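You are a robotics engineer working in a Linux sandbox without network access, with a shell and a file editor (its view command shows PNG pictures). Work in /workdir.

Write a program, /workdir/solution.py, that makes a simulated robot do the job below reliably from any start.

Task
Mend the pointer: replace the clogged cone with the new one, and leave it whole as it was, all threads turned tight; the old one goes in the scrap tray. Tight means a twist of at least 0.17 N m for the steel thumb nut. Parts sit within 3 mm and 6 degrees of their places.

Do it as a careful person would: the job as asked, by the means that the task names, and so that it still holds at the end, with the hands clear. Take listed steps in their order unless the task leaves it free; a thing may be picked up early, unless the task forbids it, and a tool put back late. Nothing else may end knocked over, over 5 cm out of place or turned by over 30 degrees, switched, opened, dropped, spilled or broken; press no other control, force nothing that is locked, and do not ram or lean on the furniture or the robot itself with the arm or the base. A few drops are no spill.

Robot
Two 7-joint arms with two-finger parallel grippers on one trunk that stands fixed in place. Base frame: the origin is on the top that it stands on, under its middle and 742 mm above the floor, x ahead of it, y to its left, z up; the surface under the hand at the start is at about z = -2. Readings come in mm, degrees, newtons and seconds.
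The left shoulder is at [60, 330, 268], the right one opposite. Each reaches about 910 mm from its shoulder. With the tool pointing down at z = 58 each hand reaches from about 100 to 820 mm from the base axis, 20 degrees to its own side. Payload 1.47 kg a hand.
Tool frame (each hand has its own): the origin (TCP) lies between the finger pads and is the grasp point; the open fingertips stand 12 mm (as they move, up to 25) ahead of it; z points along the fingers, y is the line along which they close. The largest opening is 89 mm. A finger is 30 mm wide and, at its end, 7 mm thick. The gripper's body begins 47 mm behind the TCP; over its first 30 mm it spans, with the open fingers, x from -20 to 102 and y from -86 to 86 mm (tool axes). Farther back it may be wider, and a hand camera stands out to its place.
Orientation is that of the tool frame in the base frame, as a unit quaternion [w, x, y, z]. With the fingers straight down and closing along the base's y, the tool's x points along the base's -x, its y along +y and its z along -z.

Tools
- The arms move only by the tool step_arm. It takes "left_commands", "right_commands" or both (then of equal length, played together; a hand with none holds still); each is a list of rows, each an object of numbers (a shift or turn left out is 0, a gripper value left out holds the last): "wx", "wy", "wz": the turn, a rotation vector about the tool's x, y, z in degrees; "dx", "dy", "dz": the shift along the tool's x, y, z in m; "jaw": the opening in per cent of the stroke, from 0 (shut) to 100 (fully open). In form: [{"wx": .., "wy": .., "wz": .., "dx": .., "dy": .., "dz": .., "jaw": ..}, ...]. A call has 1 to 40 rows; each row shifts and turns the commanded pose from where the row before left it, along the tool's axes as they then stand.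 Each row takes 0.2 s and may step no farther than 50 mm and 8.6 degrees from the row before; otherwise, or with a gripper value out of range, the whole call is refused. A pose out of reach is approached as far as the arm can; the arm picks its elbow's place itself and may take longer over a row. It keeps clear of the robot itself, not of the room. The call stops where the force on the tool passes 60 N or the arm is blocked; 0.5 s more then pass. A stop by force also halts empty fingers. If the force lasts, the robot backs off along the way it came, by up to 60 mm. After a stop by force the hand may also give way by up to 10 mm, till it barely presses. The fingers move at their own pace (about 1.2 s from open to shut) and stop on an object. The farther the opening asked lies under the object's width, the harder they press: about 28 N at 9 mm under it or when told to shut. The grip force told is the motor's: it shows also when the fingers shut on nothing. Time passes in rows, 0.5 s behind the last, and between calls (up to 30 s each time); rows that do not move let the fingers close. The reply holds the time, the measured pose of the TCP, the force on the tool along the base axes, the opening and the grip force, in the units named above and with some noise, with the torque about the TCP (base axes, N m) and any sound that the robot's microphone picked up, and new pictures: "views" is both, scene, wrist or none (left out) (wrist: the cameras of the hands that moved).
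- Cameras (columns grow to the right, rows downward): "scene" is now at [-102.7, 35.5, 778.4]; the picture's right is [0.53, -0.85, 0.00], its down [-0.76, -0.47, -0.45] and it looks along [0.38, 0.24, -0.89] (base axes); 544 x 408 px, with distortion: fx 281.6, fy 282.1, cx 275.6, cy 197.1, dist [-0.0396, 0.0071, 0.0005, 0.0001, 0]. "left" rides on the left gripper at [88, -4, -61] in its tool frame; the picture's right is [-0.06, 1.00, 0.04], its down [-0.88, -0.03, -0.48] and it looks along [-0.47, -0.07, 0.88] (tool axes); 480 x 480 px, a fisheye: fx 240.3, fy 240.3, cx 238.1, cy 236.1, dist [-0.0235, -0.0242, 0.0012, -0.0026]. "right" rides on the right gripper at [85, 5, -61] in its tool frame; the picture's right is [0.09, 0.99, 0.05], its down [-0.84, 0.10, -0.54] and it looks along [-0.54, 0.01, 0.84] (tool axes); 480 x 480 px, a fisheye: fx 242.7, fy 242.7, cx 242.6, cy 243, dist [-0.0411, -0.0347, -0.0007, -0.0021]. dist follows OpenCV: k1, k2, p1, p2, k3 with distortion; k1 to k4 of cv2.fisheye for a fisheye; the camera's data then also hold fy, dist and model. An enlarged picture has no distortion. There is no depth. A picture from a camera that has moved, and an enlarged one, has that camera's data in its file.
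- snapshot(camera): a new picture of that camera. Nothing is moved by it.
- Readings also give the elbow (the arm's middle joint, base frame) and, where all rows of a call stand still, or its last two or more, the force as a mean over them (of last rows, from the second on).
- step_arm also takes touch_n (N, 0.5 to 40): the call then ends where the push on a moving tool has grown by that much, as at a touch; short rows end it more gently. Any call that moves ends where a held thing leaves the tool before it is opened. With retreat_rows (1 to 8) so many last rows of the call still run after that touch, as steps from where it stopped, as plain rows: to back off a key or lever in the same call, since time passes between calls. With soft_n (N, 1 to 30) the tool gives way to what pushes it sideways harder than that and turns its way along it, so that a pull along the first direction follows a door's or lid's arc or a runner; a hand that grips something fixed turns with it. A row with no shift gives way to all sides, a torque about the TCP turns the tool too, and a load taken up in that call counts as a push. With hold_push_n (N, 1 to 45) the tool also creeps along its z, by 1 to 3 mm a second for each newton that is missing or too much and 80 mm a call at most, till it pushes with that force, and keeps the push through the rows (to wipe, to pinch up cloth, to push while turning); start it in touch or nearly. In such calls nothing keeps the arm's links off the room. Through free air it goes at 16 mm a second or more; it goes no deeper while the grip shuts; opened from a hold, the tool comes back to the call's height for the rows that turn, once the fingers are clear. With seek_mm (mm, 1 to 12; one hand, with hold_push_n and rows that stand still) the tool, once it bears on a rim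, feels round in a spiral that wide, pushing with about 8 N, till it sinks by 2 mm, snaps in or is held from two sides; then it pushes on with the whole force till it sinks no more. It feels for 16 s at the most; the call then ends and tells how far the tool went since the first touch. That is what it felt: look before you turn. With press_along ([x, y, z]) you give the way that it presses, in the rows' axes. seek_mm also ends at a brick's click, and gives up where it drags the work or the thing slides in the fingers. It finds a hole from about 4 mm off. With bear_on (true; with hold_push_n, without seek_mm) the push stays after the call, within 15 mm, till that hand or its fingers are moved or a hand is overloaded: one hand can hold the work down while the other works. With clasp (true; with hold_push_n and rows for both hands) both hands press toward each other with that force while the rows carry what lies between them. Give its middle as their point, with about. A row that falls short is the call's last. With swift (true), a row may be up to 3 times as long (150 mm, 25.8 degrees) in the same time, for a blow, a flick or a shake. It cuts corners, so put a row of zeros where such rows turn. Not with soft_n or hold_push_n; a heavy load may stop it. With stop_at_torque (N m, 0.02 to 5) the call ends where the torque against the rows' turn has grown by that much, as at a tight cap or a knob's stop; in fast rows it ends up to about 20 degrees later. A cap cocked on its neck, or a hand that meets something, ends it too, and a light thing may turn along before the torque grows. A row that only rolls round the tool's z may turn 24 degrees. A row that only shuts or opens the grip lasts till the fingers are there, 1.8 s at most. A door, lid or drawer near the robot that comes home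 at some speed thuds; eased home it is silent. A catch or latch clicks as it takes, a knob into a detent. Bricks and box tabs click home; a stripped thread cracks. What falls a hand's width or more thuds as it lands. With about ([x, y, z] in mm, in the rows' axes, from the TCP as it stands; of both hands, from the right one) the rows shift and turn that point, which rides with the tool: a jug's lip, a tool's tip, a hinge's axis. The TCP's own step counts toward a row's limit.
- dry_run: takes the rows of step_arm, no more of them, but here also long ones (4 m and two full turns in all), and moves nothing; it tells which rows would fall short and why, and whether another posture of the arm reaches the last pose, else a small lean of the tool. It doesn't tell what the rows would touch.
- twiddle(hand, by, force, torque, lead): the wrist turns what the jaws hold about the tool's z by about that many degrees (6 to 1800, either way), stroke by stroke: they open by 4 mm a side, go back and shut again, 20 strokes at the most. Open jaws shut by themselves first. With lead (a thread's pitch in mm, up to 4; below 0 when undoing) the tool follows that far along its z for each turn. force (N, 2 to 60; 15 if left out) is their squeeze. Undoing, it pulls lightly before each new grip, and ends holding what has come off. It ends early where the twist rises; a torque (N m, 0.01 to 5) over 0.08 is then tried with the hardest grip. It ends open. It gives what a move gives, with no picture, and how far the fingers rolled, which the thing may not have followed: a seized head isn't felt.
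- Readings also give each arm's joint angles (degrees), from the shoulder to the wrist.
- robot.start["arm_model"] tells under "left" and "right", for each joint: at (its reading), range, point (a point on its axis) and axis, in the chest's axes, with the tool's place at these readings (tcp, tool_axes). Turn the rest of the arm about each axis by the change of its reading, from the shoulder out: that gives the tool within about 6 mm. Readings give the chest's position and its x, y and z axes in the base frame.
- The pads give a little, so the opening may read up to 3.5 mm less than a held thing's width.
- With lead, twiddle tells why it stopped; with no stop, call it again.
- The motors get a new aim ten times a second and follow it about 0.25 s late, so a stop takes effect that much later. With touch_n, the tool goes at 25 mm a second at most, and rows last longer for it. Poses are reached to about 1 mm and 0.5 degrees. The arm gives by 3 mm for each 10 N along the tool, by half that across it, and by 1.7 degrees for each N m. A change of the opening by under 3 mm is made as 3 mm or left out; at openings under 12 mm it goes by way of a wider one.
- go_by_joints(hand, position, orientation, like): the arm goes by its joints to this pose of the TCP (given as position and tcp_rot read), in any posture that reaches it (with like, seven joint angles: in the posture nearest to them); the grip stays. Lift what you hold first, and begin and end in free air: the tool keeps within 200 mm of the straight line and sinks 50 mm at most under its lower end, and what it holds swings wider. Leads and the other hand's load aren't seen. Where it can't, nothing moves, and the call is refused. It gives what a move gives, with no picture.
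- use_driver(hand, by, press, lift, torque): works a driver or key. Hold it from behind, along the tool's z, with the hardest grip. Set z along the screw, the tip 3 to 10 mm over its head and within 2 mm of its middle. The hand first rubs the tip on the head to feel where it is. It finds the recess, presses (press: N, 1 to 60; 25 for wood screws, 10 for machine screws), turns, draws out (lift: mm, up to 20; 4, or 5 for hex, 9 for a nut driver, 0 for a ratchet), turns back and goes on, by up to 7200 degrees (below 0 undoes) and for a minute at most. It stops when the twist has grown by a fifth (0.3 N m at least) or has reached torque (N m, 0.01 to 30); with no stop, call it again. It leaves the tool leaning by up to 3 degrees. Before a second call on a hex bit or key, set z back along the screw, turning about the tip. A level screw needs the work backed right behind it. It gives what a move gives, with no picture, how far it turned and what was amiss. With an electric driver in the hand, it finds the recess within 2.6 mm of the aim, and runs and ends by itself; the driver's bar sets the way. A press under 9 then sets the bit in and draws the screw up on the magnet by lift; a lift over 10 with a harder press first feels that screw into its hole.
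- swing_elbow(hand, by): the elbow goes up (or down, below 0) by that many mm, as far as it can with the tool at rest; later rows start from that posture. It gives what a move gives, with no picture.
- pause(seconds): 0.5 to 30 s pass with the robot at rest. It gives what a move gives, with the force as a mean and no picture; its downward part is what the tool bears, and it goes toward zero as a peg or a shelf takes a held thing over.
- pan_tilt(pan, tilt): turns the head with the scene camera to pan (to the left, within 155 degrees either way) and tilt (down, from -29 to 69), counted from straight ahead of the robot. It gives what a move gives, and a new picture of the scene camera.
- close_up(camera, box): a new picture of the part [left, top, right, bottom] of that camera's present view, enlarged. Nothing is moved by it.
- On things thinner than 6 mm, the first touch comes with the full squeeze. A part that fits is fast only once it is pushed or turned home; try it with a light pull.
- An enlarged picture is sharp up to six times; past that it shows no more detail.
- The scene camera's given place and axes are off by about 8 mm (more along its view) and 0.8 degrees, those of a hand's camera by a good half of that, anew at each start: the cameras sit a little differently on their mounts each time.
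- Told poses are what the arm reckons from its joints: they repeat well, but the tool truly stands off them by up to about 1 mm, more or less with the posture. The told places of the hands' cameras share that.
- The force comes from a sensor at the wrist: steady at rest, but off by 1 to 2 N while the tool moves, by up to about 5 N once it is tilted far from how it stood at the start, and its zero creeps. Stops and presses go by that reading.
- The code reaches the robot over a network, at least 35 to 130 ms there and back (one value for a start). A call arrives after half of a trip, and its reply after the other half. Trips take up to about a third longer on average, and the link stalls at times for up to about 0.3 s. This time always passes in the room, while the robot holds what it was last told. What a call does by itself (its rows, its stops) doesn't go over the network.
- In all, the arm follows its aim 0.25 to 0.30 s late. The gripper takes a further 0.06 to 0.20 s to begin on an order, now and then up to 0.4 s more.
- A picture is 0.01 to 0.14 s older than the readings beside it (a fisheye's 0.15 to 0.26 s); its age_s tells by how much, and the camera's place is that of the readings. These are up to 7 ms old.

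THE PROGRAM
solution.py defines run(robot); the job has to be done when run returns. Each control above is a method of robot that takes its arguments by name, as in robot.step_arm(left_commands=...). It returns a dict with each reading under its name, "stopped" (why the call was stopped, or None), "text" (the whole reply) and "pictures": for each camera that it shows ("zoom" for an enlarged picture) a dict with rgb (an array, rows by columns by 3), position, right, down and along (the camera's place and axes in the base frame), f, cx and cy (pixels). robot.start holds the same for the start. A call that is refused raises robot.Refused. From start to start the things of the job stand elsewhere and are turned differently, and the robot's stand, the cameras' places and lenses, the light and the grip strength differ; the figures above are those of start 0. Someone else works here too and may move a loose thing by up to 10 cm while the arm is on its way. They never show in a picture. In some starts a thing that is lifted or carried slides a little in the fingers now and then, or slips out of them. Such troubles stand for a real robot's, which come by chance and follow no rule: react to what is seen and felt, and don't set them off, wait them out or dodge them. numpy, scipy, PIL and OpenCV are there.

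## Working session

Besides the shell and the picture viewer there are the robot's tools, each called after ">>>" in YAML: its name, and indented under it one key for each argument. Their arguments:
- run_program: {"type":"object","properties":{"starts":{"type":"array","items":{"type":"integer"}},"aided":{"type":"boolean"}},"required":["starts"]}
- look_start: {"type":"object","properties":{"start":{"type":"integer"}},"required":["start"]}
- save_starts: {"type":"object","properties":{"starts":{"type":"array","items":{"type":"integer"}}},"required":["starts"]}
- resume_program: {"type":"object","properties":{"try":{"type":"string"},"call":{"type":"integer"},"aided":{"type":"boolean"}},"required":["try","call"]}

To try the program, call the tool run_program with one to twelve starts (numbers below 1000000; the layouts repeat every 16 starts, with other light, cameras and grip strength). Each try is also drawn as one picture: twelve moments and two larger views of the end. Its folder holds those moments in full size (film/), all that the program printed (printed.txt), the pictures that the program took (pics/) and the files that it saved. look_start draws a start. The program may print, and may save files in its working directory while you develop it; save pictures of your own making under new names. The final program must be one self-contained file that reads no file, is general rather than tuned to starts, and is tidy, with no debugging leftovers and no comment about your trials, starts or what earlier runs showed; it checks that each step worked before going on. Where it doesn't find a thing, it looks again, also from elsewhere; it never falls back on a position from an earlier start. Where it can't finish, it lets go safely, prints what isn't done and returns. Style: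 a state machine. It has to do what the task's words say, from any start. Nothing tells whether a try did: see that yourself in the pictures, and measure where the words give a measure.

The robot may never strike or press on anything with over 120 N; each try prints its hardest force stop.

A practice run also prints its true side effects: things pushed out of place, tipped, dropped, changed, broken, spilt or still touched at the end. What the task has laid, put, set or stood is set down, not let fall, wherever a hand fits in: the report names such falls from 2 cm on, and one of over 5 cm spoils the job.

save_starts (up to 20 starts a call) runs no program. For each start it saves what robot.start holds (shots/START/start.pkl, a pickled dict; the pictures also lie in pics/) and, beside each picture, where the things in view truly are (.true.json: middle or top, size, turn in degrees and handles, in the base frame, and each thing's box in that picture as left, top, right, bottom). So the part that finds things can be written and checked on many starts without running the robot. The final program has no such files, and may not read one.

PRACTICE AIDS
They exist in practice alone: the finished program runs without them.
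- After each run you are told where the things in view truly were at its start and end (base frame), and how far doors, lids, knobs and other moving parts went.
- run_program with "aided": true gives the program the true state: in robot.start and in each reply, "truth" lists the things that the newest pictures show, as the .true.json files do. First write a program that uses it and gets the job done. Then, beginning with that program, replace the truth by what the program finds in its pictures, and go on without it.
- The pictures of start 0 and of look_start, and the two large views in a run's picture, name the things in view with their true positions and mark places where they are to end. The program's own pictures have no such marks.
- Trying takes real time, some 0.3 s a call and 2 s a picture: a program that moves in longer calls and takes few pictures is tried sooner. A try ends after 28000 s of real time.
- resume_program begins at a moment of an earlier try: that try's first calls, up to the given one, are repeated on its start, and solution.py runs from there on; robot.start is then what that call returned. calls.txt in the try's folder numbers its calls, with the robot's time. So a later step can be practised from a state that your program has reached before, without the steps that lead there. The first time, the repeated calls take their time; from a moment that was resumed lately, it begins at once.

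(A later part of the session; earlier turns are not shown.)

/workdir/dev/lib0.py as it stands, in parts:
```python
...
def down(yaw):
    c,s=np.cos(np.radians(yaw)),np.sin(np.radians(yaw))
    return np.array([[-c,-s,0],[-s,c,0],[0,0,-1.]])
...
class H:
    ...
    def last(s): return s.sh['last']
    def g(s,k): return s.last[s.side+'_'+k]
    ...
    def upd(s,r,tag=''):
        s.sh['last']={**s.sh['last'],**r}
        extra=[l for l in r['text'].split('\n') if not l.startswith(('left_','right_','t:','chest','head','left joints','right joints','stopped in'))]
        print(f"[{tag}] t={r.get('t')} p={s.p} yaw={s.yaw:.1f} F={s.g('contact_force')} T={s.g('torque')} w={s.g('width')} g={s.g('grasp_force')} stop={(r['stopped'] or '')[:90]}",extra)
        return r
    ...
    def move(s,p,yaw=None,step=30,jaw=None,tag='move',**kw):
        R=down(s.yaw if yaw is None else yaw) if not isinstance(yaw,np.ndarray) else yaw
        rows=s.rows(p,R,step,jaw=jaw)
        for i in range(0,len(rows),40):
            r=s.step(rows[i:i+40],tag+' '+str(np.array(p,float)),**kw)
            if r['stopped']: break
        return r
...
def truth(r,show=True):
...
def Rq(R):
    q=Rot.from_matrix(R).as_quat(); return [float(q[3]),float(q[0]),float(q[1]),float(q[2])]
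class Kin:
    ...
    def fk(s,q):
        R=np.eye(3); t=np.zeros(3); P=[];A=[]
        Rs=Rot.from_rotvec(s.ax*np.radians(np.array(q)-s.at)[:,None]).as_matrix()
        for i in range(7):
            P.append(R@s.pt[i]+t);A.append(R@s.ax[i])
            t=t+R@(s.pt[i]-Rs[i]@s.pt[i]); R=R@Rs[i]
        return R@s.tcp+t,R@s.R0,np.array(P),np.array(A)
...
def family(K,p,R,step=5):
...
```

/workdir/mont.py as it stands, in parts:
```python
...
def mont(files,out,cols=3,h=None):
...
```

View /tmp/m.png

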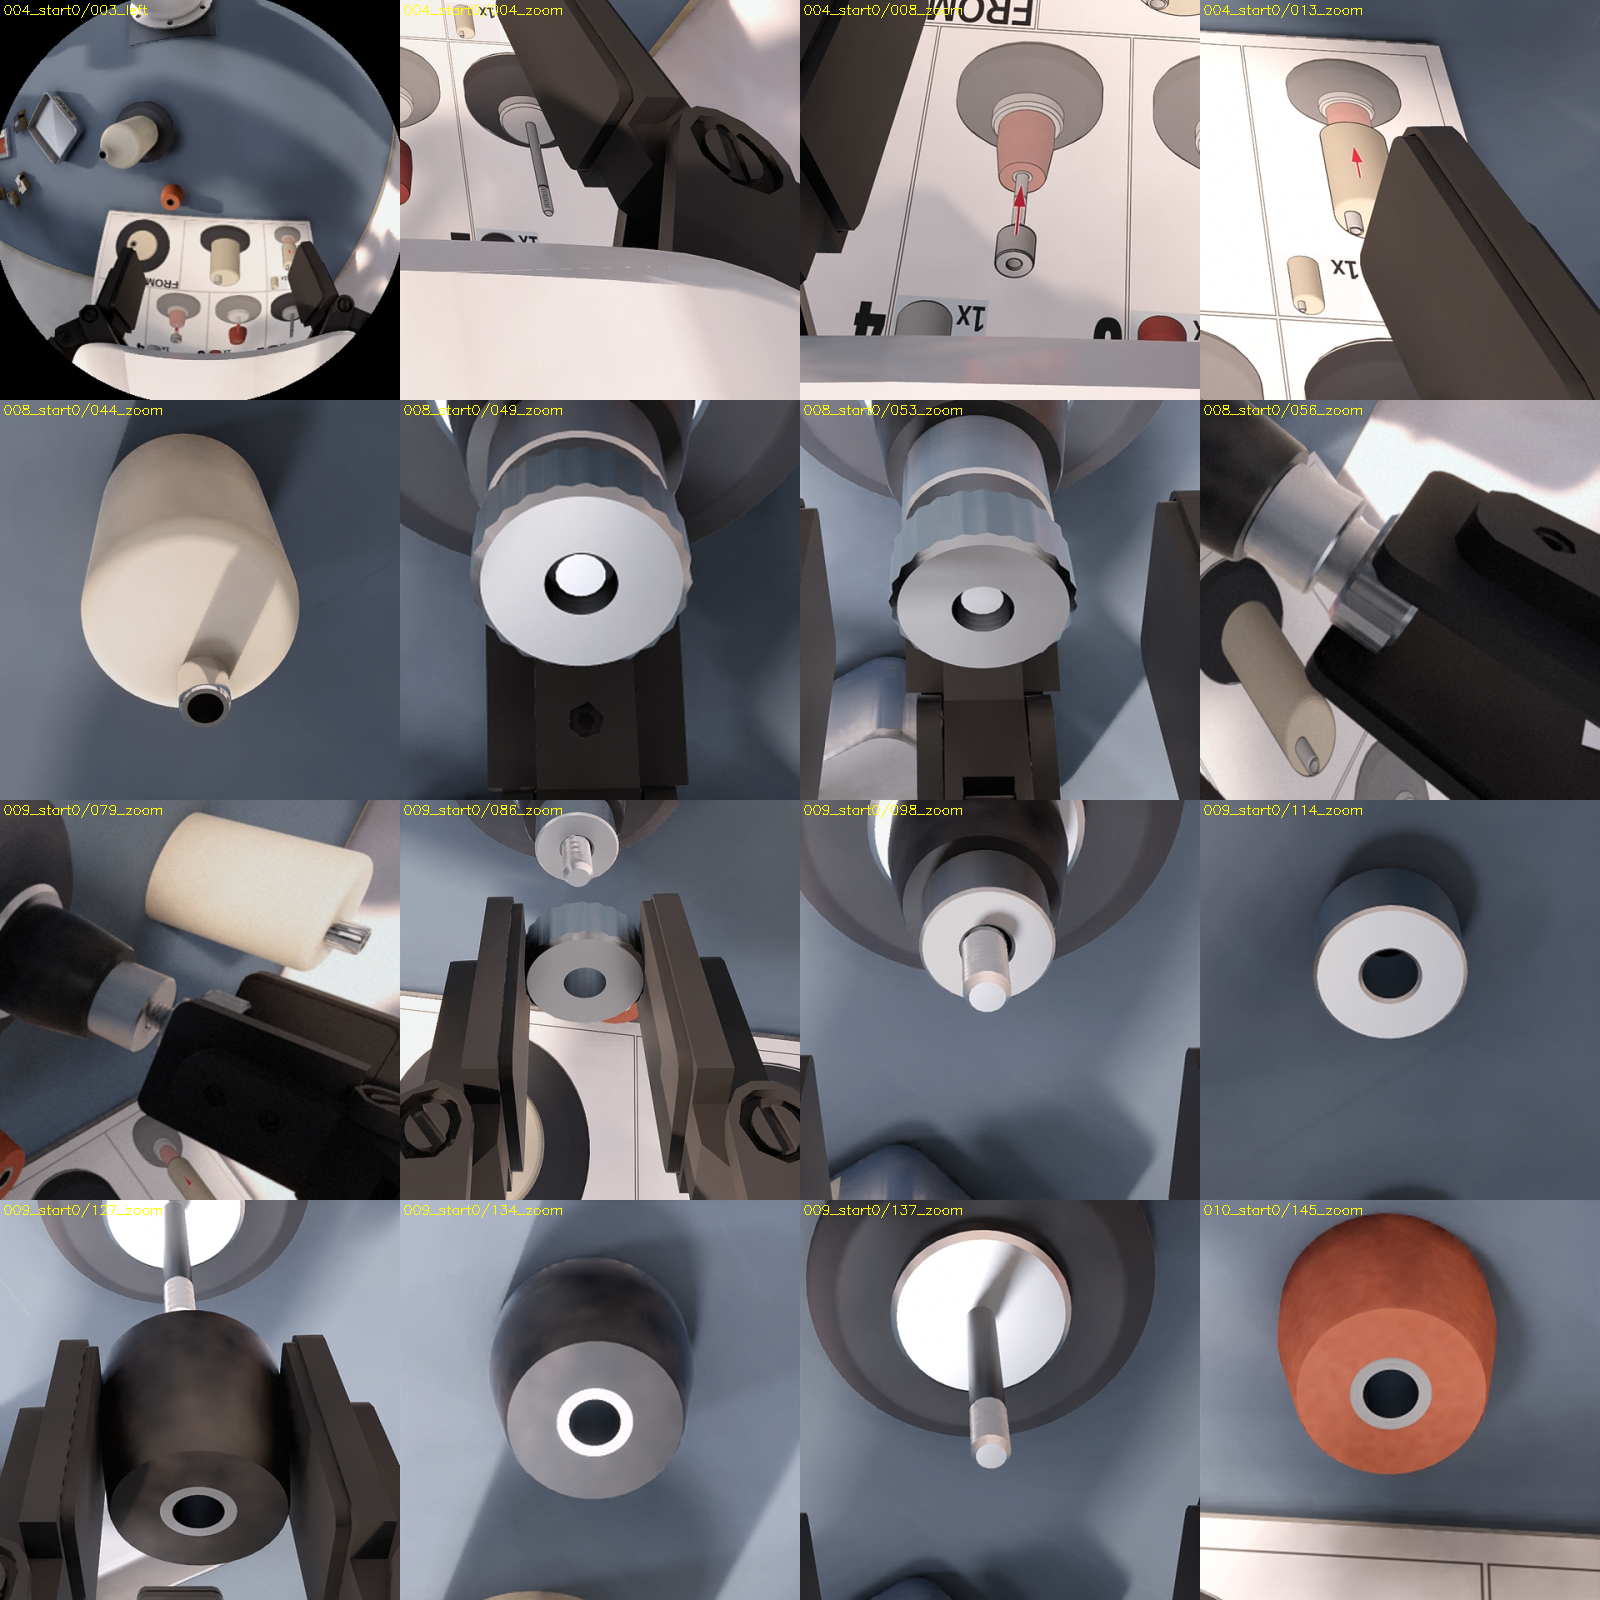

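```bash
cd /workdir && cut -c1-220 runs/013_start0/printed.txt | grep -v r_fail | cut -c1-140 | head -70; python3 -c "
import pickle,numpy as np
s=pickle.load(open('shots/0/start.pkl','rb'))
print(s['arm_model']['left']['range']);print(s['arm_model']['right']['range'])
exec(open('dev/lib0.py').read())
for side in('left','right'):
  K=Kin(s,side); t,R,P,A=K.fk(np.zeros(7)); print(t,R,P,A,sep='\n')
"
```

```text
[move [235.   633.11 330.  ]] t=2.4 p=[233.9 633.4 329.4] yaw=-30.0 F=[-0.2, -0.3, -0.1] T=[0.05, -0.02, 0.0] w=88.8 g=0.0 stop= []
    J [-50.9, -25.4, -7.4, 124.5, -3.1, 80.7, 92.9] [5.1, 272.9, 555.1] [340.0, -90.0]
[move [235.   633.11 300.  ]] t=3.5 p=[234.8 632.9 299.4] yaw=-30.0 F=[-0.2, -0.2, 0.1] T=[0.03, -0.02, 0.0] w=88.8 g=0.0 stop= []
[-138.46   12.44   88.43  112.02  166.59  -68.19  -75.  ]
[gbj] t=8.9 p=[224.9 616.1 250.5] yaw=-30.0 F=[-0.4, -0.2, 0.0] T=[0.03, -0.07, 0.0] w=88.8 g=0.0 stop= []
    J [-138.4, 14.5, 90.3, 112.1, 164.1, -68.8, -72.3] [40.1, 417.9, 551.9] [340.0, -90.0]
[move [175.   529.19 180.  ]] t=10.7 p=[175.5 528.9 179.8] yaw=-30.0 F=[0.1, -0.1, 0.0] T=[0.0, 0.01, 0.0] w=88.8 g=0.1 stop= []
    J [-161.9, 34.2, 123.7, 142.2, 148.4, -62.3, -47.1] [-60.1, 415.0, 527.1] [160.0, -50.0]
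[move [175.   529.19 100.  ]] t=12.6 p=[175.8 528.9  99.4] yaw=-30.0 F=[-0.1, 0.0, 0.1] T=[0.0, -0.03, 0.0] w=88.8 g=0.1 stop= []
    J [-148.8, 32.9, 107.4, 149.6, 137.9, -50.0, -38.1] [-38.9, 448.1, 523.1] [170.0, -250.0]
[move [175.   529.19  40.  ]] t=14.6 p=[176.  528.5  39.7] yaw=-30.0 F=[0.2, 0.1, 0.1] T=[-0.01, 0.02, 0.01] w=88.8 g=0.0 stop= []
    J [-133.1, 26.4, 88.1, 152.4, 132.6, -36.7, -34.1] [8.1, 462.0, 529.8] [170.0, -260.0]
[move [140.   468.56 100.  ]] t=16.8 p=[148.2 480.1  87. ] yaw=-30.0 F=[0.0, 0.0, 0.0] T=[-0.01, 0.01, 0.0] w=88.8 g=0.0 stop= ["left hand o
    J [-162.2, 34.6, 122.4, 161.4, 139.2, -46.8, -34.0] [-62.9, 415.9, 524.9] [0.0, -90.0]
[move [140.   468.56 180.  ]] t=18.1 p=[147.2 480.5 134.7] yaw=-30.0 F=[-0.1, -0.1, 0.0] T=[0.01, 0.0, -0.01] w=88.8 g=0.1 stop= ["left hand
    J [-175.3, 35.0, 134.9, 156.4, 150.1, -53.8, -46.0] [-73.9, 378.1, 529.1] [0.0, 0.0]
[move [140.   468.56  60.  ]] t=19.5 p=[148.3 480.7  43.8] yaw=-30.0 F=[0.1, -0.1, 0.3] T=[0.01, 0.01, 0.0] w=88.8 g=0.3 stop= ["left hand o
    J [-160.9, 16.5, 113.6, 160.7, 148.9, -29.8, -48.8] [15.8, 396.0, 555.0] [0.0, -70.0]
[move [140.   468.56 100.  ]] t=21.8 p=[147.7 480.8  83.9] yaw=-90.2 F=[-0.1, -0.1, 0.0] T=[0.01, -0.02, 0.0] w=88.8 g=0.1 stop= []
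    J [-162.1, 34.1, 121.9, 161.6, 138.8, -46.0, -94.0] [-60.9, 416.1, 526.0] [0.0, -130.0]
[move [140.   468.56 100.  ]] t=24.6 p=[148.  480.9  83.5] yaw=-10.1 F=[-0.1, -0.1, 0.0] T=[0.01, -0.01, 0.0] w=88.8 g=0.1 stop= []
    J [-162.0, 34.1, 121.9, 161.8, 138.6, -45.9, -13.6] [-60.9, 416.1, 526.0] [0.0, -50.0]
[move [124.   440.85 100.  ]] t=26.3 p=[143.5 473.5  83.4] yaw=-25.0 F=[0.0, -0.1, -0.2] T=[0.02, -0.01, 0.0] w=88.8 g=0.0 stop= ["left hand
    J [-172.5, 28.1, 129.1, 161.7, 147.0, -41.7, -39.0] [-42.1, 385.1, 542.0] [0.0, -60.0]
[move [124.   440.85 180.  ]] t=27.2 p=[144.1 474.2  95.8] yaw=-25.0 F=[-0.2, -0.2, 0.1] T=[0.03, -0.04, 0.0] w=88.8 g=0.1 stop= ["left hand
    J [-173.2, 30.7, 131.0, 160.9, 147.3, -45.1, -38.6] [-54.0, 383.0, 538.2] [0.0, -70.0]
[move [124.   440.85  50.  ]] t=28.2 p=[143.8 473.3  50.3] yaw=-25.0 F=[0.0, 0.0, 0.2] T=[0.0, 0.0, -0.01] w=88.8 g=0.0 stop= ["left hand ou
    J [-170.9, 17.0, 123.6, 162.0, 151.7, -30.7, -46.3] [10.0, 382.0, 556.9] [0.0, -60.0]
[move [225.   615.79 250.  ]] t=30.9 p=[ 90.9 669.3 250.2] yaw=15.2 F=[0.1, -0.1, 0.0] T=[0.01, 0.01, 0.0] w=88.8 g=0.0 stop= []
    J [-156.0, 36.5, 100.0, 112.4, 143.5, -77.6, -29.5] [-71.9, 445.0, 509.3] [160.0, -240.0]
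[  18.42   12.38  -88.42  112.02 -166.65  -68.17 -105.  ]
[gbj] t=38.6 p=[225.  615.5 250.3] yaw=-30.1 F=[0.0, -0.2, -0.2] T=[0.04, 0.0, -0.01] w=88.8 g=0.0 stop= []
    J [18.2, 10.9, -87.0, 111.9, -168.3, -68.0, -103.3] [132.0, 361.9, 555.0] [160.0, -240.0]
[move [175.   529.19 180.  ]] t=40.2 p=[174.7 528.9 179.2] yaw=-30.1 F=[-0.1, -0.2, 0.0] T=[0.04, 0.0, -0.01] w=88.8 g=0.0 stop= []
    J [53.3, 26.1, -129.2, 141.2, -156.3, -58.2, -122.0] [152.1, 274.9, 546.1] [70.0, -340.0]
[move [175.   529.19 100.  ]] t=42.2 p=[174.9 528.6  99.6] yaw=-30.1 F=[-0.1, -0.2, -0.1] T=[0.02, -0.01, -0.01] w=88.8 g=0.1 stop= []
    J [42.9, 15.1, -112.4, 146.6, -158.5, -41.3, -116.8] [135.0, 326.9, 556.1] [70.0, -350.0]
[move [175.   529.19  40.  ]] t=44.3 p=[174.3 528.6  38.9] yaw=-29.8 F=[0.4, -0.3, 0.3] T=[0.03, 0.07, -0.01] w=88.8 g=0.1 stop= []
    J [7.0, 15.7, -77.5, 149.7, -149.0, -30.7, -127.1] [156.0, 370.0, 547.0] [70.0, -350.0]
[move [140.   468.56 100.  ]] t=46.6 p=[140.  467.9  99.3] yaw=-29.7 F=[0.0, -0.2, 0.0] T=[0.02, 0.0, 0.0] w=88.8 g=0.1 stop= []
    J [56.7, 31.5, -134.4, 161.8, -148.8, -45.9, -134.8] [158.0, 249.0, 537.1] [70.0, -60.0]
[move [140.   468.56 180.  ]] t=48.1 p=[140.3 468.  179.6] yaw=-29.7 F=[0.2, -0.1, 0.0] T=[0.0, 0.03, -0.01] w=88.8 g=0.0 stop= []
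    J [51.2, 46.6, -139.8, 155.1, -149.6, -67.0, -141.3] [203.0, 207.0, 498.0] [70.0, -50.0]
[move [140.   468.56  60.  ]] t=49.6 p=[140.1 468.2  59.5] yaw=-29.7 F=[0.3, 0.0, 0.1] T=[0.01, 0.03, 0.0] w=88.8 g=0.0 stop= []
    J [43.8, 28.2, -121.8, 164.9, -139.8, -38.3, -144.7] [173.1, 283.0, 539.0] [70.0, -60.0]
[move [140.   468.56 100.  ]] t=51.8 p=[140.3 468.3  99.2] yaw=-89.8 F=[0.2, 0.0, -0.1] T=[0.0, 0.03, -0.02] w=88.8 g=0.1 stop= []
    J [78.3, 22.5, -148.5, 159.8, -162.1, -41.1, -175.8] [100.9, 266.0, 556.0] [10.0, -120.0]
[move [140.   468.56 100.  ]] t=54.7 p=[140.3 468.2  99.3] yaw=-9.8 F=[0.3, 0.0, 0.3] T=[-0.02, 0.05, -0.01] w=88.8 g=0.1 stop= []
    J [52.9, 34.0, -131.9, 162.2, -145.9, -47.3, -118.6] [173.0, 245.9, 530.3] [90.0, -40.0]
[move [124.   440.85 100.  ]] t=55.8 p=[138.3 464.9  99.2] yaw=-18.4 F=[0.0, 0.0, 0.1] T=[-0.01, 0.01, 0.0] w=88.8 g=0.1 stop= ["left hand o
    J [56.0, 32.9, -134.5, 162.6, -147.9, -46.6, -125.2] [163.0, 245.1, 533.9] [0.0, -50.0]
[move [124.   440.85 180.  ]] t=57.4 p=[138.  463.8 180. ] yaw=-18.3 F=[0.2, -0.2, 0.1] T=[0.02, 0.04, 0.0] w=88.8 g=0.1 stop= []
    J [49.1, 49.2, -140.0, 156.2, -148.6, -68.6, -133.0] [212.9, 204.0, 490.0] [0.0, -40.0]
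[move [124.   440.85  50.  ]] t=58.9 p=[138.  464.5  99.2] yaw=-18.3 F=[0.1, -0.2, 0.1] T=[0.02, 0.03, 0.0] w=88.8 g=0.2 stop= ["left hand o
    J [46.8, 39.6, -129.4, 164.1, -140.8, -51.0, -135.6] [200.1, 240.0, 514.8] [0.0, -50.0]
[move [225.   615.79 250.  ]] t=61.5 p=[ 62.8 652.3 300.1] yaw=21.7 F=[0.2, -0.2, 0.1] T=[0.03, 0.03, -0.01] w=88.8 g=0.1 stop= []
    J [-10.1, 27.6, -104.5, 107.9, -153.1, -81.0, -99.4] [173.0, 402.1, 534.0] [100.0, -290.0]
[[-175.0, 175.0], [-116.0, 118.0], [-175.0, 175.0], [-3.0, 181.0], [-175.0, 175.0], [-95.0, 178.0], [-175.0, 175.0]]
[[-175.0, 175.0], [-116.0, 118.0], [-175.0, 175.0], [-3.0, 181.0], [-175.0, 175.0], [-95.0, 178.0], [-175.0, 175.0]]
[ -40.73  330.17 1150.57]
[[-1.  0.  0.]
 [-0. -1.  0.]
 [ 0.  0.  1.]]
[[  60.2   330.1   268.2 ]
 [  60.2   330.1   268.2 ]
 [  60.2   330.05  561.25]
 [ 112.71  330.1   561.27]
 [  35.22  330.08  903.78]
 [  35.22  330.08  903.78]
 [ -40.76  330.11 1000.77]]
[[ 0.  0. -1.]
 [-0.  1.  0.]
 [ 0. -0. -1.]
 [-0.  1. -0.]
 [ 0.  0. -1.]
 [-0.  1. -0.]
 [-0. -0. -1.]]
[ -40.89 -329.91 1150.55]
[[-1.  0. -0.]
 [-0. -1. -0.]
 [-0. -0.  1.]]
[[  60.2  -329.9   268.2 ]
 [  60.2  -329.9   268.2 ]
 [  60.17 -329.86  561.22]
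 [ 112.61 -329.91  561.23]
 [  35.1  -329.9   903.74]
 [  35.1  -329.9   903.74]
 [ -40.94 -329.91 1000.75]]
[[ 0.  0.  1.]
 [ 0.  1.  0.]
 [-0. -0.  1.]
 [-0.  1.  0.]
 [-0. -0.  1.]
 [-0.  1.  0.]
 [-0. -0.  1.]]
```

```bash
cd /workdir && cat > dev/layouts.py <<'E'
import json,glob,numpy as np,cv2,pickle
def things(i):
    T={}
    for f in glob.glob(f'shots/{i}/pics/*.true.json'):
        for t in json.load(open(f))['things']:
            if 'centre' in t: T[(t['name'],tuple(t['centre']))]=t
    return list(T.values())
if __name__=='__main__':
  ims=[]
  for i in range(16):
    im=np.full((400,560,3),255,np.uint8); k=0.45
    px=lambda x,y:(int(340-y*k),int(340-x*k))
    for y in(330,-330):
        cv2.circle(im,px(60,y),int(63*k),(0,0,0),1); cv2.circle(im,px(60,y),int(235*k),(200,200,200),1)
    cv2.circle(im,px(60,-330),int(690*k),(200,200,0),1)
    cv2.circle(im,px(0,0),int(50*k),(0,0,0),1)
    for t in things(i):
        c=t['centre'];s=t['size'];a=np.radians(t['yaw'])
        if 'cone' in t['name'] or 'pointer' in t['name']: cv2.circle(im,px(*c[:2]),int(s[0]/2*k),(0,0,255) if 'cone' in t['name'] else (0,100,0),-1 if 'cone' in t['name'] else 1)
        else:
            P=[px(c[0]+np.cos(a)*u*s[0]/2-np.sin(a)*v*s[1]/2,c[1]+np.sin(a)*u*s[0]/2+np.cos(a)*v*s[1]/2) for u,v in((1,1),(1,-1),(-1,-1),(-1,1))]
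            cv2.polylines(im,[np.array(P)],True,(255,0,0),1)
    S=pickle.load(open(f'shots/{i}/start.pkl','rb'))
    for sd in('left','right'):
        p=S[sd+'_position']; cv2.drawMarker(im,px(*p[:2]),(0,0,0),0,10); cv2.putText(im,str(int(p[2])),px(*p[:2]),0,0.4,(0,0,0))
    cv2.putText(im,str(i),(5,20),0,0.7,(0,0,0)); cv2.rectangle(im,(0,0),(559,399),(0,0,0)); ims.append(im)
  import sys; sys.path.insert(0,'.'); from mont import mont; mont(ims,'/tmp/m.png',4)
E
python3 dev/layouts.py
```

```text
(no output)
```

View /tmp/m.png

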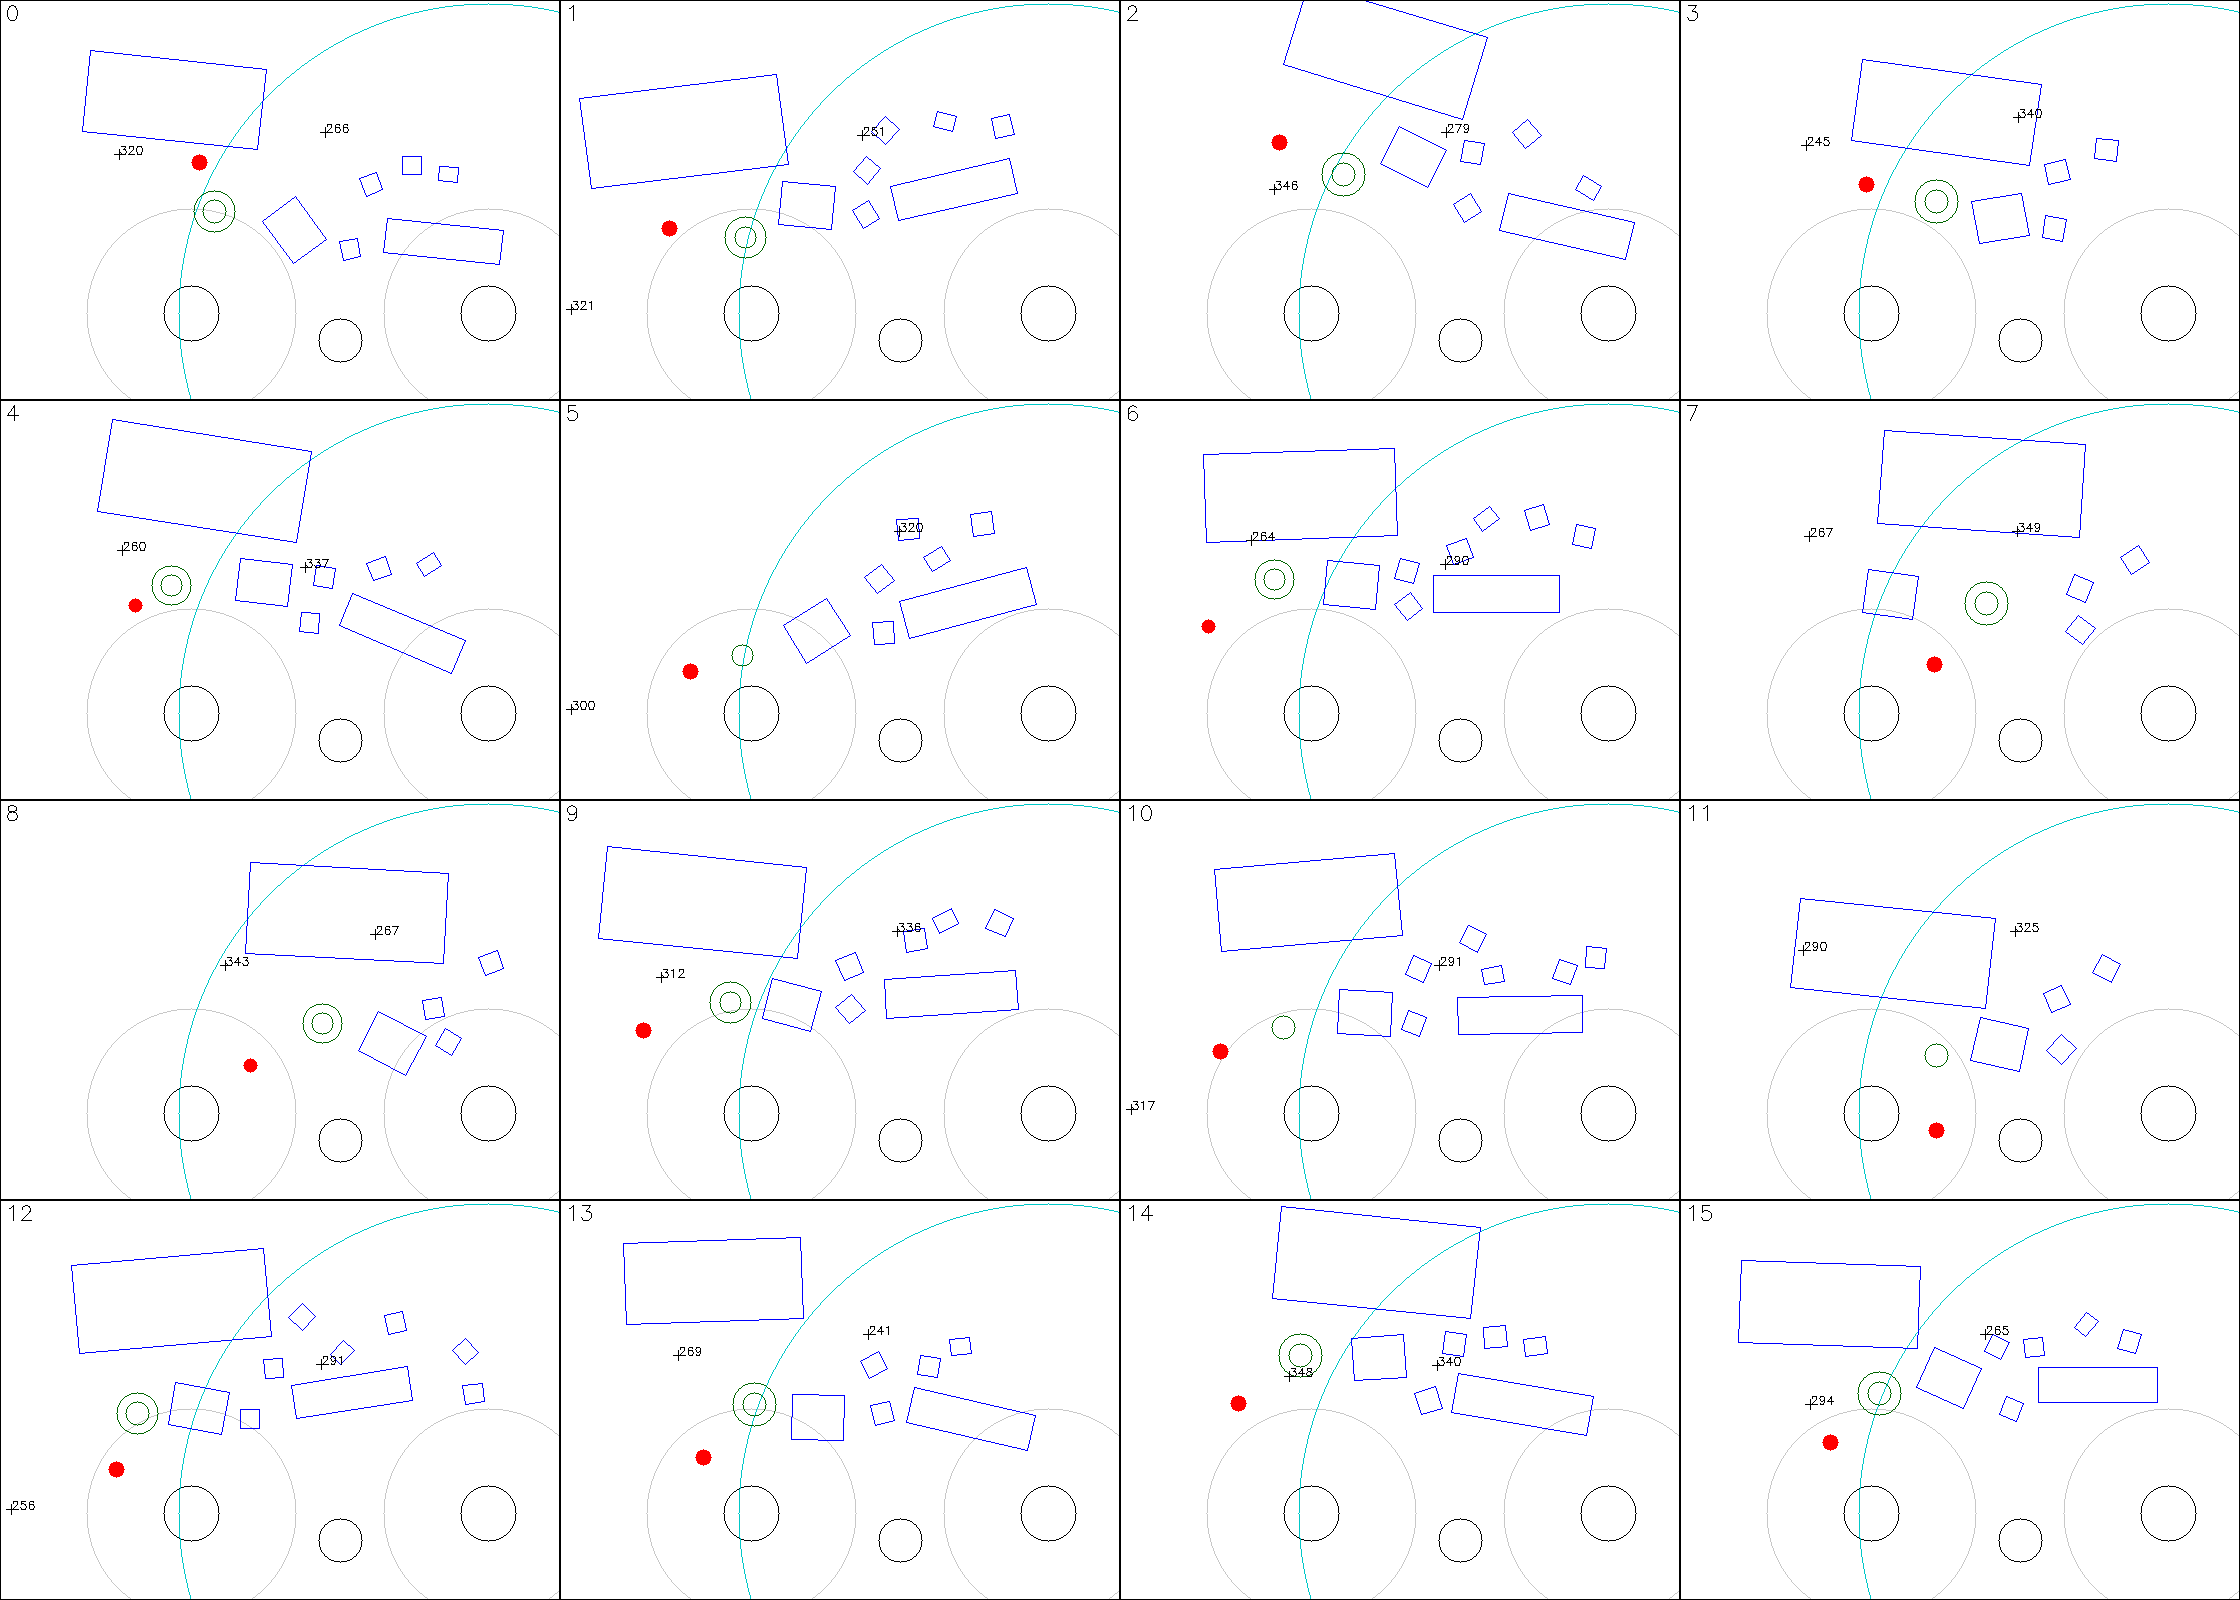

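```bash
cd /workdir && cat > dev/e1.py <<'E'
import re
def run(robot):
    sh={'last':robot.start}; L=H(robot,'left',sh); R=H(robot,'right',sh)
    K=Kin(robot.start,'left'); B=np.array([60,330,0.])
    T=truth(robot.start,False); c=np.array(T['pointer hood']['centre'])-B; az=np.degrees(np.arctan2(c[1],c[0])); rp=np.hypot(*c[:2])
    def U(a): return np.array([np.cos(np.radians(a)),np.sin(np.radians(a)),0])
    def P(r,z,a=az): return B+U(a)*r+[0,0,z]
    def J():
        print('    J',L.g('joint angles'),L.g('elbow'),L.last.get("left joints allow a turn about the tool's z of"))
        if 'out of reach' in L.last['text']: L.cp=None
    def probe(r0):
        for z in (190,130):
            L.move(P(r0,z),az-90); J()
            for dy in (-90,-120,-150,-180,-60,-30):
                rot=[{'wz':-(dy+90)/5}]*5
                Rn=down(az+dy); t=Rn.T@(-U(az)*0.005)
                txt=robot.dry_run(left_commands=rot+[dict(dx=t[0],dy=t[1])]*30)['text']
                m=re.search(r'\(row (\d+): (.*)',txt)
                print('  z',z,'dy',dy,'r_fail',r0-5*(int(m.group(1))-5) if m else None,m.group(2)[:60] if m else txt[:60])
    L.move(P(350,330,80),-10); J()
    for sg in (1,-1):
        Q=family(K,P(300,260,80),down(-10)); Q=Q[np.abs(Q[:,2])<90]; q=Q[np.argmin(np.abs(Q[:,4]-sg*170))]; print(q)
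        try: L.upd(robot.go_by_joints(hand='left',position=list(P(300,260,80)),orientation=Rq(down(-10)),like=[float(v) for v in q]),'gbj'); L.cp=None; J()
        except robot.Refused as e: print('refused',e); continue
        L.move(P(200,190,80),-10); J()
        L.move(P(200,190,45),-45); J()
        probe(200)
        L.move(P(rp,130),az-110); J()
        for dy in(-140,-170,-200,-230,-260,-110,-80,-60,-110):
            L.move(P(rp,130),az+dy); J()
        L.move(P(rp,190),az-110,views='both'); J()
        L.move(P(200,190,45),-45); J()
        L.move(P(300,260,80),-10); J()
E
cat dev/lib0.py dev/e1.py > solution.py
```

```text
(no output)
```

>>> run_program:
  starts: [5,1]
  aided: true

```text
start 5: the program ran to its end; ended at 66 s after 61 calls; force stops 0; side effects: none; picture: runs/014_start5/film.png
truly, at the start (base frame, mm): new cone middle [152.0, 466.0, 8.0], turned -145.0 degrees; pointer hood middle [187.0, 349.0, 58.0], turned -76.0 degrees; scrap tray top [243.0, 185.0, -3.0], turned -58.0 degrees; tone block middle [468.0, -18.0, 5.0], turned 4.0 degrees; tone block middle [402.0, -82.0, 5.0], turned -148.0 degrees; tone block middle [358.0, 45.0, 5.0], turned -141.0 degrees; tone block middle [480.0, -183.0, 5.0], turned -82.0 degrees; tone scale frame middle [304.0, -151.0, 1.0], turned -75.0 degrees; tone block middle [238.0, 36.0, 5.0], turned -87.0 degrees; scrap tray middle [243.0, 185.0, 7.0], turned -58.0 degrees
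truly, at the end (base frame, mm): new cone middle [152.0, 466.0, 8.0], turned -145.0 degrees; pointer hood middle [187.0, 349.0, 58.0], turned -76.0 degrees; scrap tray top [243.0, 185.0, -3.0], turned -58.0 degrees; tone block middle [468.0, -18.0, 5.0], turned 4.0 degrees; tone block middle [402.0, -82.0, 5.0], turned -148.0 degrees; tone block middle [358.0, 45.0, 5.0], turned -141.0 degrees; tone block middle [480.0, -183.0, 5.0], turned -82.0 degrees; pointer base middle [187.0, 349.0, 36.0], turned -76.0 degrees; tone block middle [238.0, 36.0, 5.0], turned -87.0 degrees; tone scale frame middle [304.0, -151.0, 1.0], turned -75.0 degrees; leaflet middle [411.0, 442.0, 126.0], turned -78.0 degrees; scrap tray middle [243.0, 185.0, 7.0], turned -58.0 degrees
g=0.0 stop= ['left hand out of reach, approached as far as the arm can: row 1 (row 1: joint 5, 7 at its end (1 is at the shoulder); short by 1.0 mm and 7.0 degrees)']
    J [-18.8, -29.9, 8.2, 161.8, -175.0, -48.4, -176.0] [-33.1, 289.9, 548.0] [0.0, -40.0]
[move [187. 349. 130.]] t=58.6 p=[187.5 347.5 129.4] yaw=-116.8 F=[0.3, 0.2, 0.2] T=[-0.03, 0.03, 0.01] w=88.8 g=0.1 stop= ["left hand out of reach, approached as far as the arm can: row 7 (row 7: the arm would meet the robot's body; short by 0.0 mm and 7.0 degrees)"]
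    J [-32.7, -32.1, 16.0, 162.5, -169.0, -49.1, -143.1] [-27.1, 257.1, 543.1] [40.0, 0.0]
[move [187. 349. 130.]] t=59.4 p=[187.6 347.4 129.5] yaw=-116.9 F=[0.3, -0.1, 0.3] T=[0.0, 0.04, 0.01] w=88.8 g=0.1 stop= ["left hand out of reach, approached as far as the arm can: row 1 (row 1: the arm would meet the robot's body; short by 0.0 mm and 8.0 degrees)"]
    J [-32.7, -32.1, 16.0, 162.5, -169.0, -49.1, -143.1] [-27.1, 257.1, 543.1] [40.0, 0.0]
[move [187. 349. 130.]] t=60.2 p=[187.6 347.4 129.5] yaw=-116.9 F=[0.2, 0.1, 0.2] T=[-0.02, 0.02, 0.01] w=88.8 g=0.1 stop= ["left hand out of reach, approached as far as the arm can: row 1 (row 1: the arm would meet the robot's body; short by 0.0 mm and 7.0 degrees)"]
    J [-32.7, -32.1, 16.0, 162.5, -169.0, -49.1, -143.1] [-27.1, 257.1, 543.1] [40.0, 0.0]
[move [187. 349. 130.]] t=61.0 p=[187.6 347.4 129.5] yaw=-116.9 F=[0.3, 0.0, 0.2] T=[-0.01, 0.04, 0.01] w=88.8 g=0.0 stop= ["left hand out of reach, approached as far as the arm can: row 1 (row 1: the arm would meet the robot's body; short by 1.0 mm and 8.0 degrees)"]
    J [-32.7, -32.1, 16.0, 162.5, -169.0, -49.1, -143.1] [-27.1, 257.1, 543.1] [40.0, 0.0]
[move [187. 349. 190.]] t=61.8 p=[187.6 347.4 129.5] yaw=-116.9 F=[0.2, 0.0, 0.2] T=[-0.01, 0.02, 0.02] w=88.8 g=0.0 stop= ["left hand out of reach, approached as far as the arm can: row 1 (row 1: the arm would meet the robot's body; short by 20.0 mm and 5.0 degrees)"]
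    J [-32.7, -32.1, 16.0, 162.5, -169.0, -49.1, -143.1] [-27.1, 257.1, 543.1] [40.0, 0.0]
[move [201.42 471.42 190.  ]] t=64.2 p=[200.4 472.8 190. ] yaw=-44.9 F=[0.7, 0.0, 0.4] T=[0.0, 0.08, 0.0] w=88.8 g=0.0 stop= []
    J [-64.3, -21.1, 13.9, 143.9, -173.7, -56.8, -99.6] [46.0, 272.0, 560.0] [70.0, -80.0]
[move [112.09 625.44 260.  ]] t=66.2 p=[110.6 625.9 260.1] yaw=-10.1 F=[0.6, 0.2, 0.2] T=[-0.02, 0.06, 0.01] w=88.8 g=0.1 stop= []
    J [-125.3, -5.8, 41.3, 116.5, -175.4, -68.2, -96.0] [83.1, 358.0, 564.1] [80.0, -300.0]

start 1: the program ran to its end; ended at 70 s after 61 calls; force stops 0; side effects: none; picture: runs/014_start1/film.png
truly, at the start (base frame, mm): new cone middle [247.0, 512.0, 13.0], turned -169.0 degrees; pointer hood middle [228.0, 343.0, 64.0], turned -87.0 degrees; scrap tray top [299.0, 207.0, 2.0], turned -95.0 degrees; tone block middle [465.0, 32.0, 9.0], turned 47.0 degrees; tone block middle [377.0, 73.0, 9.0], turned -131.0 degrees; tone block middle [279.0, 76.0, 9.0], turned -58.0 degrees; tone block middle [485.0, -100.0, 9.0], turned 165.0 degrees; scrap tray middle [299.0, 207.0, 12.0], turned -95.0 degrees; tone scale frame middle [334.0, -120.0, 5.0], turned -77.0 degrees; tone block middle [474.0, -228.0, 9.0], turned -77.0 degrees; pointer base middle [228.0, 343.0, 41.0], turned -87.0 degrees; leaflet middle [463.0, 480.0, 138.0], turned -83.0 degrees
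truly, at the end (base frame, mm): new cone middle [247.0, 512.0, 13.0], turned -169.0 degrees; pointer hood middle [228.0, 343.0, 64.0], turned -87.0 degrees; scrap tray top [299.0, 207.0, 2.0], turned -95.0 degrees; tone block middle [465.0, 32.0, 9.0], turned 47.0 degrees; tone block middle [377.0, 73.0, 9.0], turned -131.0 degrees; tone block middle [279.0, 76.0, 9.0], turned -58.0 degrees; tone block middle [485.0, -100.0, 9.0], turned 165.0 degrees; scrap tray middle [299.0, 207.0, 12.0], turned -95.0 degrees; tone scale frame middle [334.0, -120.0, 5.0], turned -77.0 degrees; tone block middle [474.0, -228.0, 9.0], turned -77.0 degrees; pointer base middle [228.0, 343.0, 41.0], turned -87.0 degrees; leaflet middle [463.0, 480.0, 138.0], turned -83.0 degrees
ut of reach, approached as far as the arm can: row 1 (row 1: joint 5, 7 at its end (1 is at the shoulder); short by 1.0 mm and 7.0 degrees)']
    J [-17.5, -21.1, 10.4, 155.2, -174.9, -45.7, -176.5] [7.9, 303.9, 559.9] [0.0, -150.0]
[move [228. 343. 130.]] t=56.6 p=[227.7 339.9 129. ] yaw=-164.9 F=[0.4, 0.1, 0.3] T=[-0.02, 0.05, 0.01] w=88.9 g=0.0 stop= ['left hand out of reach, approached as far as the arm can: row 1 (row 1: joint 5, 7 at its end (1 is at the shoulder); short by 1.0 mm and 7.0 degrees)']
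    J [-17.4, -21.2, 10.6, 155.3, -174.7, -45.7, -176.2] [8.0, 303.2, 560.0] [0.0, -150.0]
[move [228. 343. 130.]] t=57.4 p=[228.3 339.3 130.2] yaw=-165.5 F=[0.0, 0.0, 0.4] T=[-0.01, 0.0, 0.01] w=88.9 g=0.0 stop= ['left hand out of reach, approached as far as the arm can: row 1 (row 1: joint 5, 7 at its end (1 is at the shoulder); short by 1.0 mm and 7.0 degrees)']
    J [-17.3, -21.1, 11.4, 155.0, -175.0, -46.0, -175.6] [8.0, 303.2, 560.0] [0.0, -150.0]
[move [228. 343. 130.]] t=59.6 p=[227.5 342.8 129.5] yaw=-105.8 F=[0.1, 0.3, 0.3] T=[-0.05, 0.01, 0.0] w=88.9 g=0.0 stop= []
    J [-33.0, -23.1, 21.4, 155.6, -168.7, -46.6, -126.9] [12.1, 276.1, 557.1] [50.0, -90.0]
[move [228. 343. 130.]] t=61.0 p=[227.8 343.1 129.5] yaw=-75.6 F=[0.0, 0.4, 0.5] T=[-0.07, 0.0, 0.01] w=88.9 g=0.1 stop= []
    J [-41.4, -24.6, 27.3, 155.8, -165.0, -47.2, -102.1] [16.0, 259.0, 554.0] [80.0, -60.0]
[move [228. 343. 130.]] t=62.2 p=[227.9 343.1 129.2] yaw=-55.5 F=[0.3, -0.1, 0.5] T=[0.01, 0.03, 0.01] w=88.9 g=0.2 stop= []
    J [-49.1, -26.7, 32.7, 156.3, -161.2, -48.1, -87.6] [21.0, 242.0, 550.1] [100.0, -40.0]
[move [228. 343. 130.]] t=64.3 p=[227.9 343.5 129.1] yaw=-105.9 F=[0.1, 0.2, 0.5] T=[-0.03, 0.02, 0.01] w=88.9 g=0.0 stop= []
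    J [-32.1, -22.8, 20.5, 155.6, -169.1, -46.3, -126.4] [11.9, 278.1, 556.9] [50.0, -90.0]
[move [228. 343. 190.]] t=65.3 p=[227.1 343.  190.1] yaw=-105.7 F=[0.0, 0.3, 0.0] T=[-0.04, -0.01, 0.01] w=88.9 g=0.0 stop= []
    J [-32.9, -30.0, 18.8, 149.8, -169.1, -59.1, -127.9] [-17.9, 259.9, 547.0] [50.0, -10.0]
[move [201.42 471.42 190.  ]] t=67.5 p=[201.2 472.5 189.6] yaw=-44.9 F=[0.1, 0.4, 0.3] T=[-0.06, 0.02, 0.0] w=88.9 g=0.1 stop= []
    J [-58.1, -20.6, 9.3, 143.8, -175.6, -56.6, -96.6] [38.0, 279.0, 560.9] [70.0, -90.0]
[move [112.09 625.44 260.  ]] t=69.5 p=[112.4 625.6 259.3] yaw=-10.4 F=[0.2, 0.2, 0.4] T=[-0.02, 0.02, 0.0] w=88.9 g=0.1 stop= []
    J [-125.4, -6.3, 41.5, 116.9, -175.1, -67.7, -96.2] [84.1, 356.0, 564.0] [80.0, -300.0]
```

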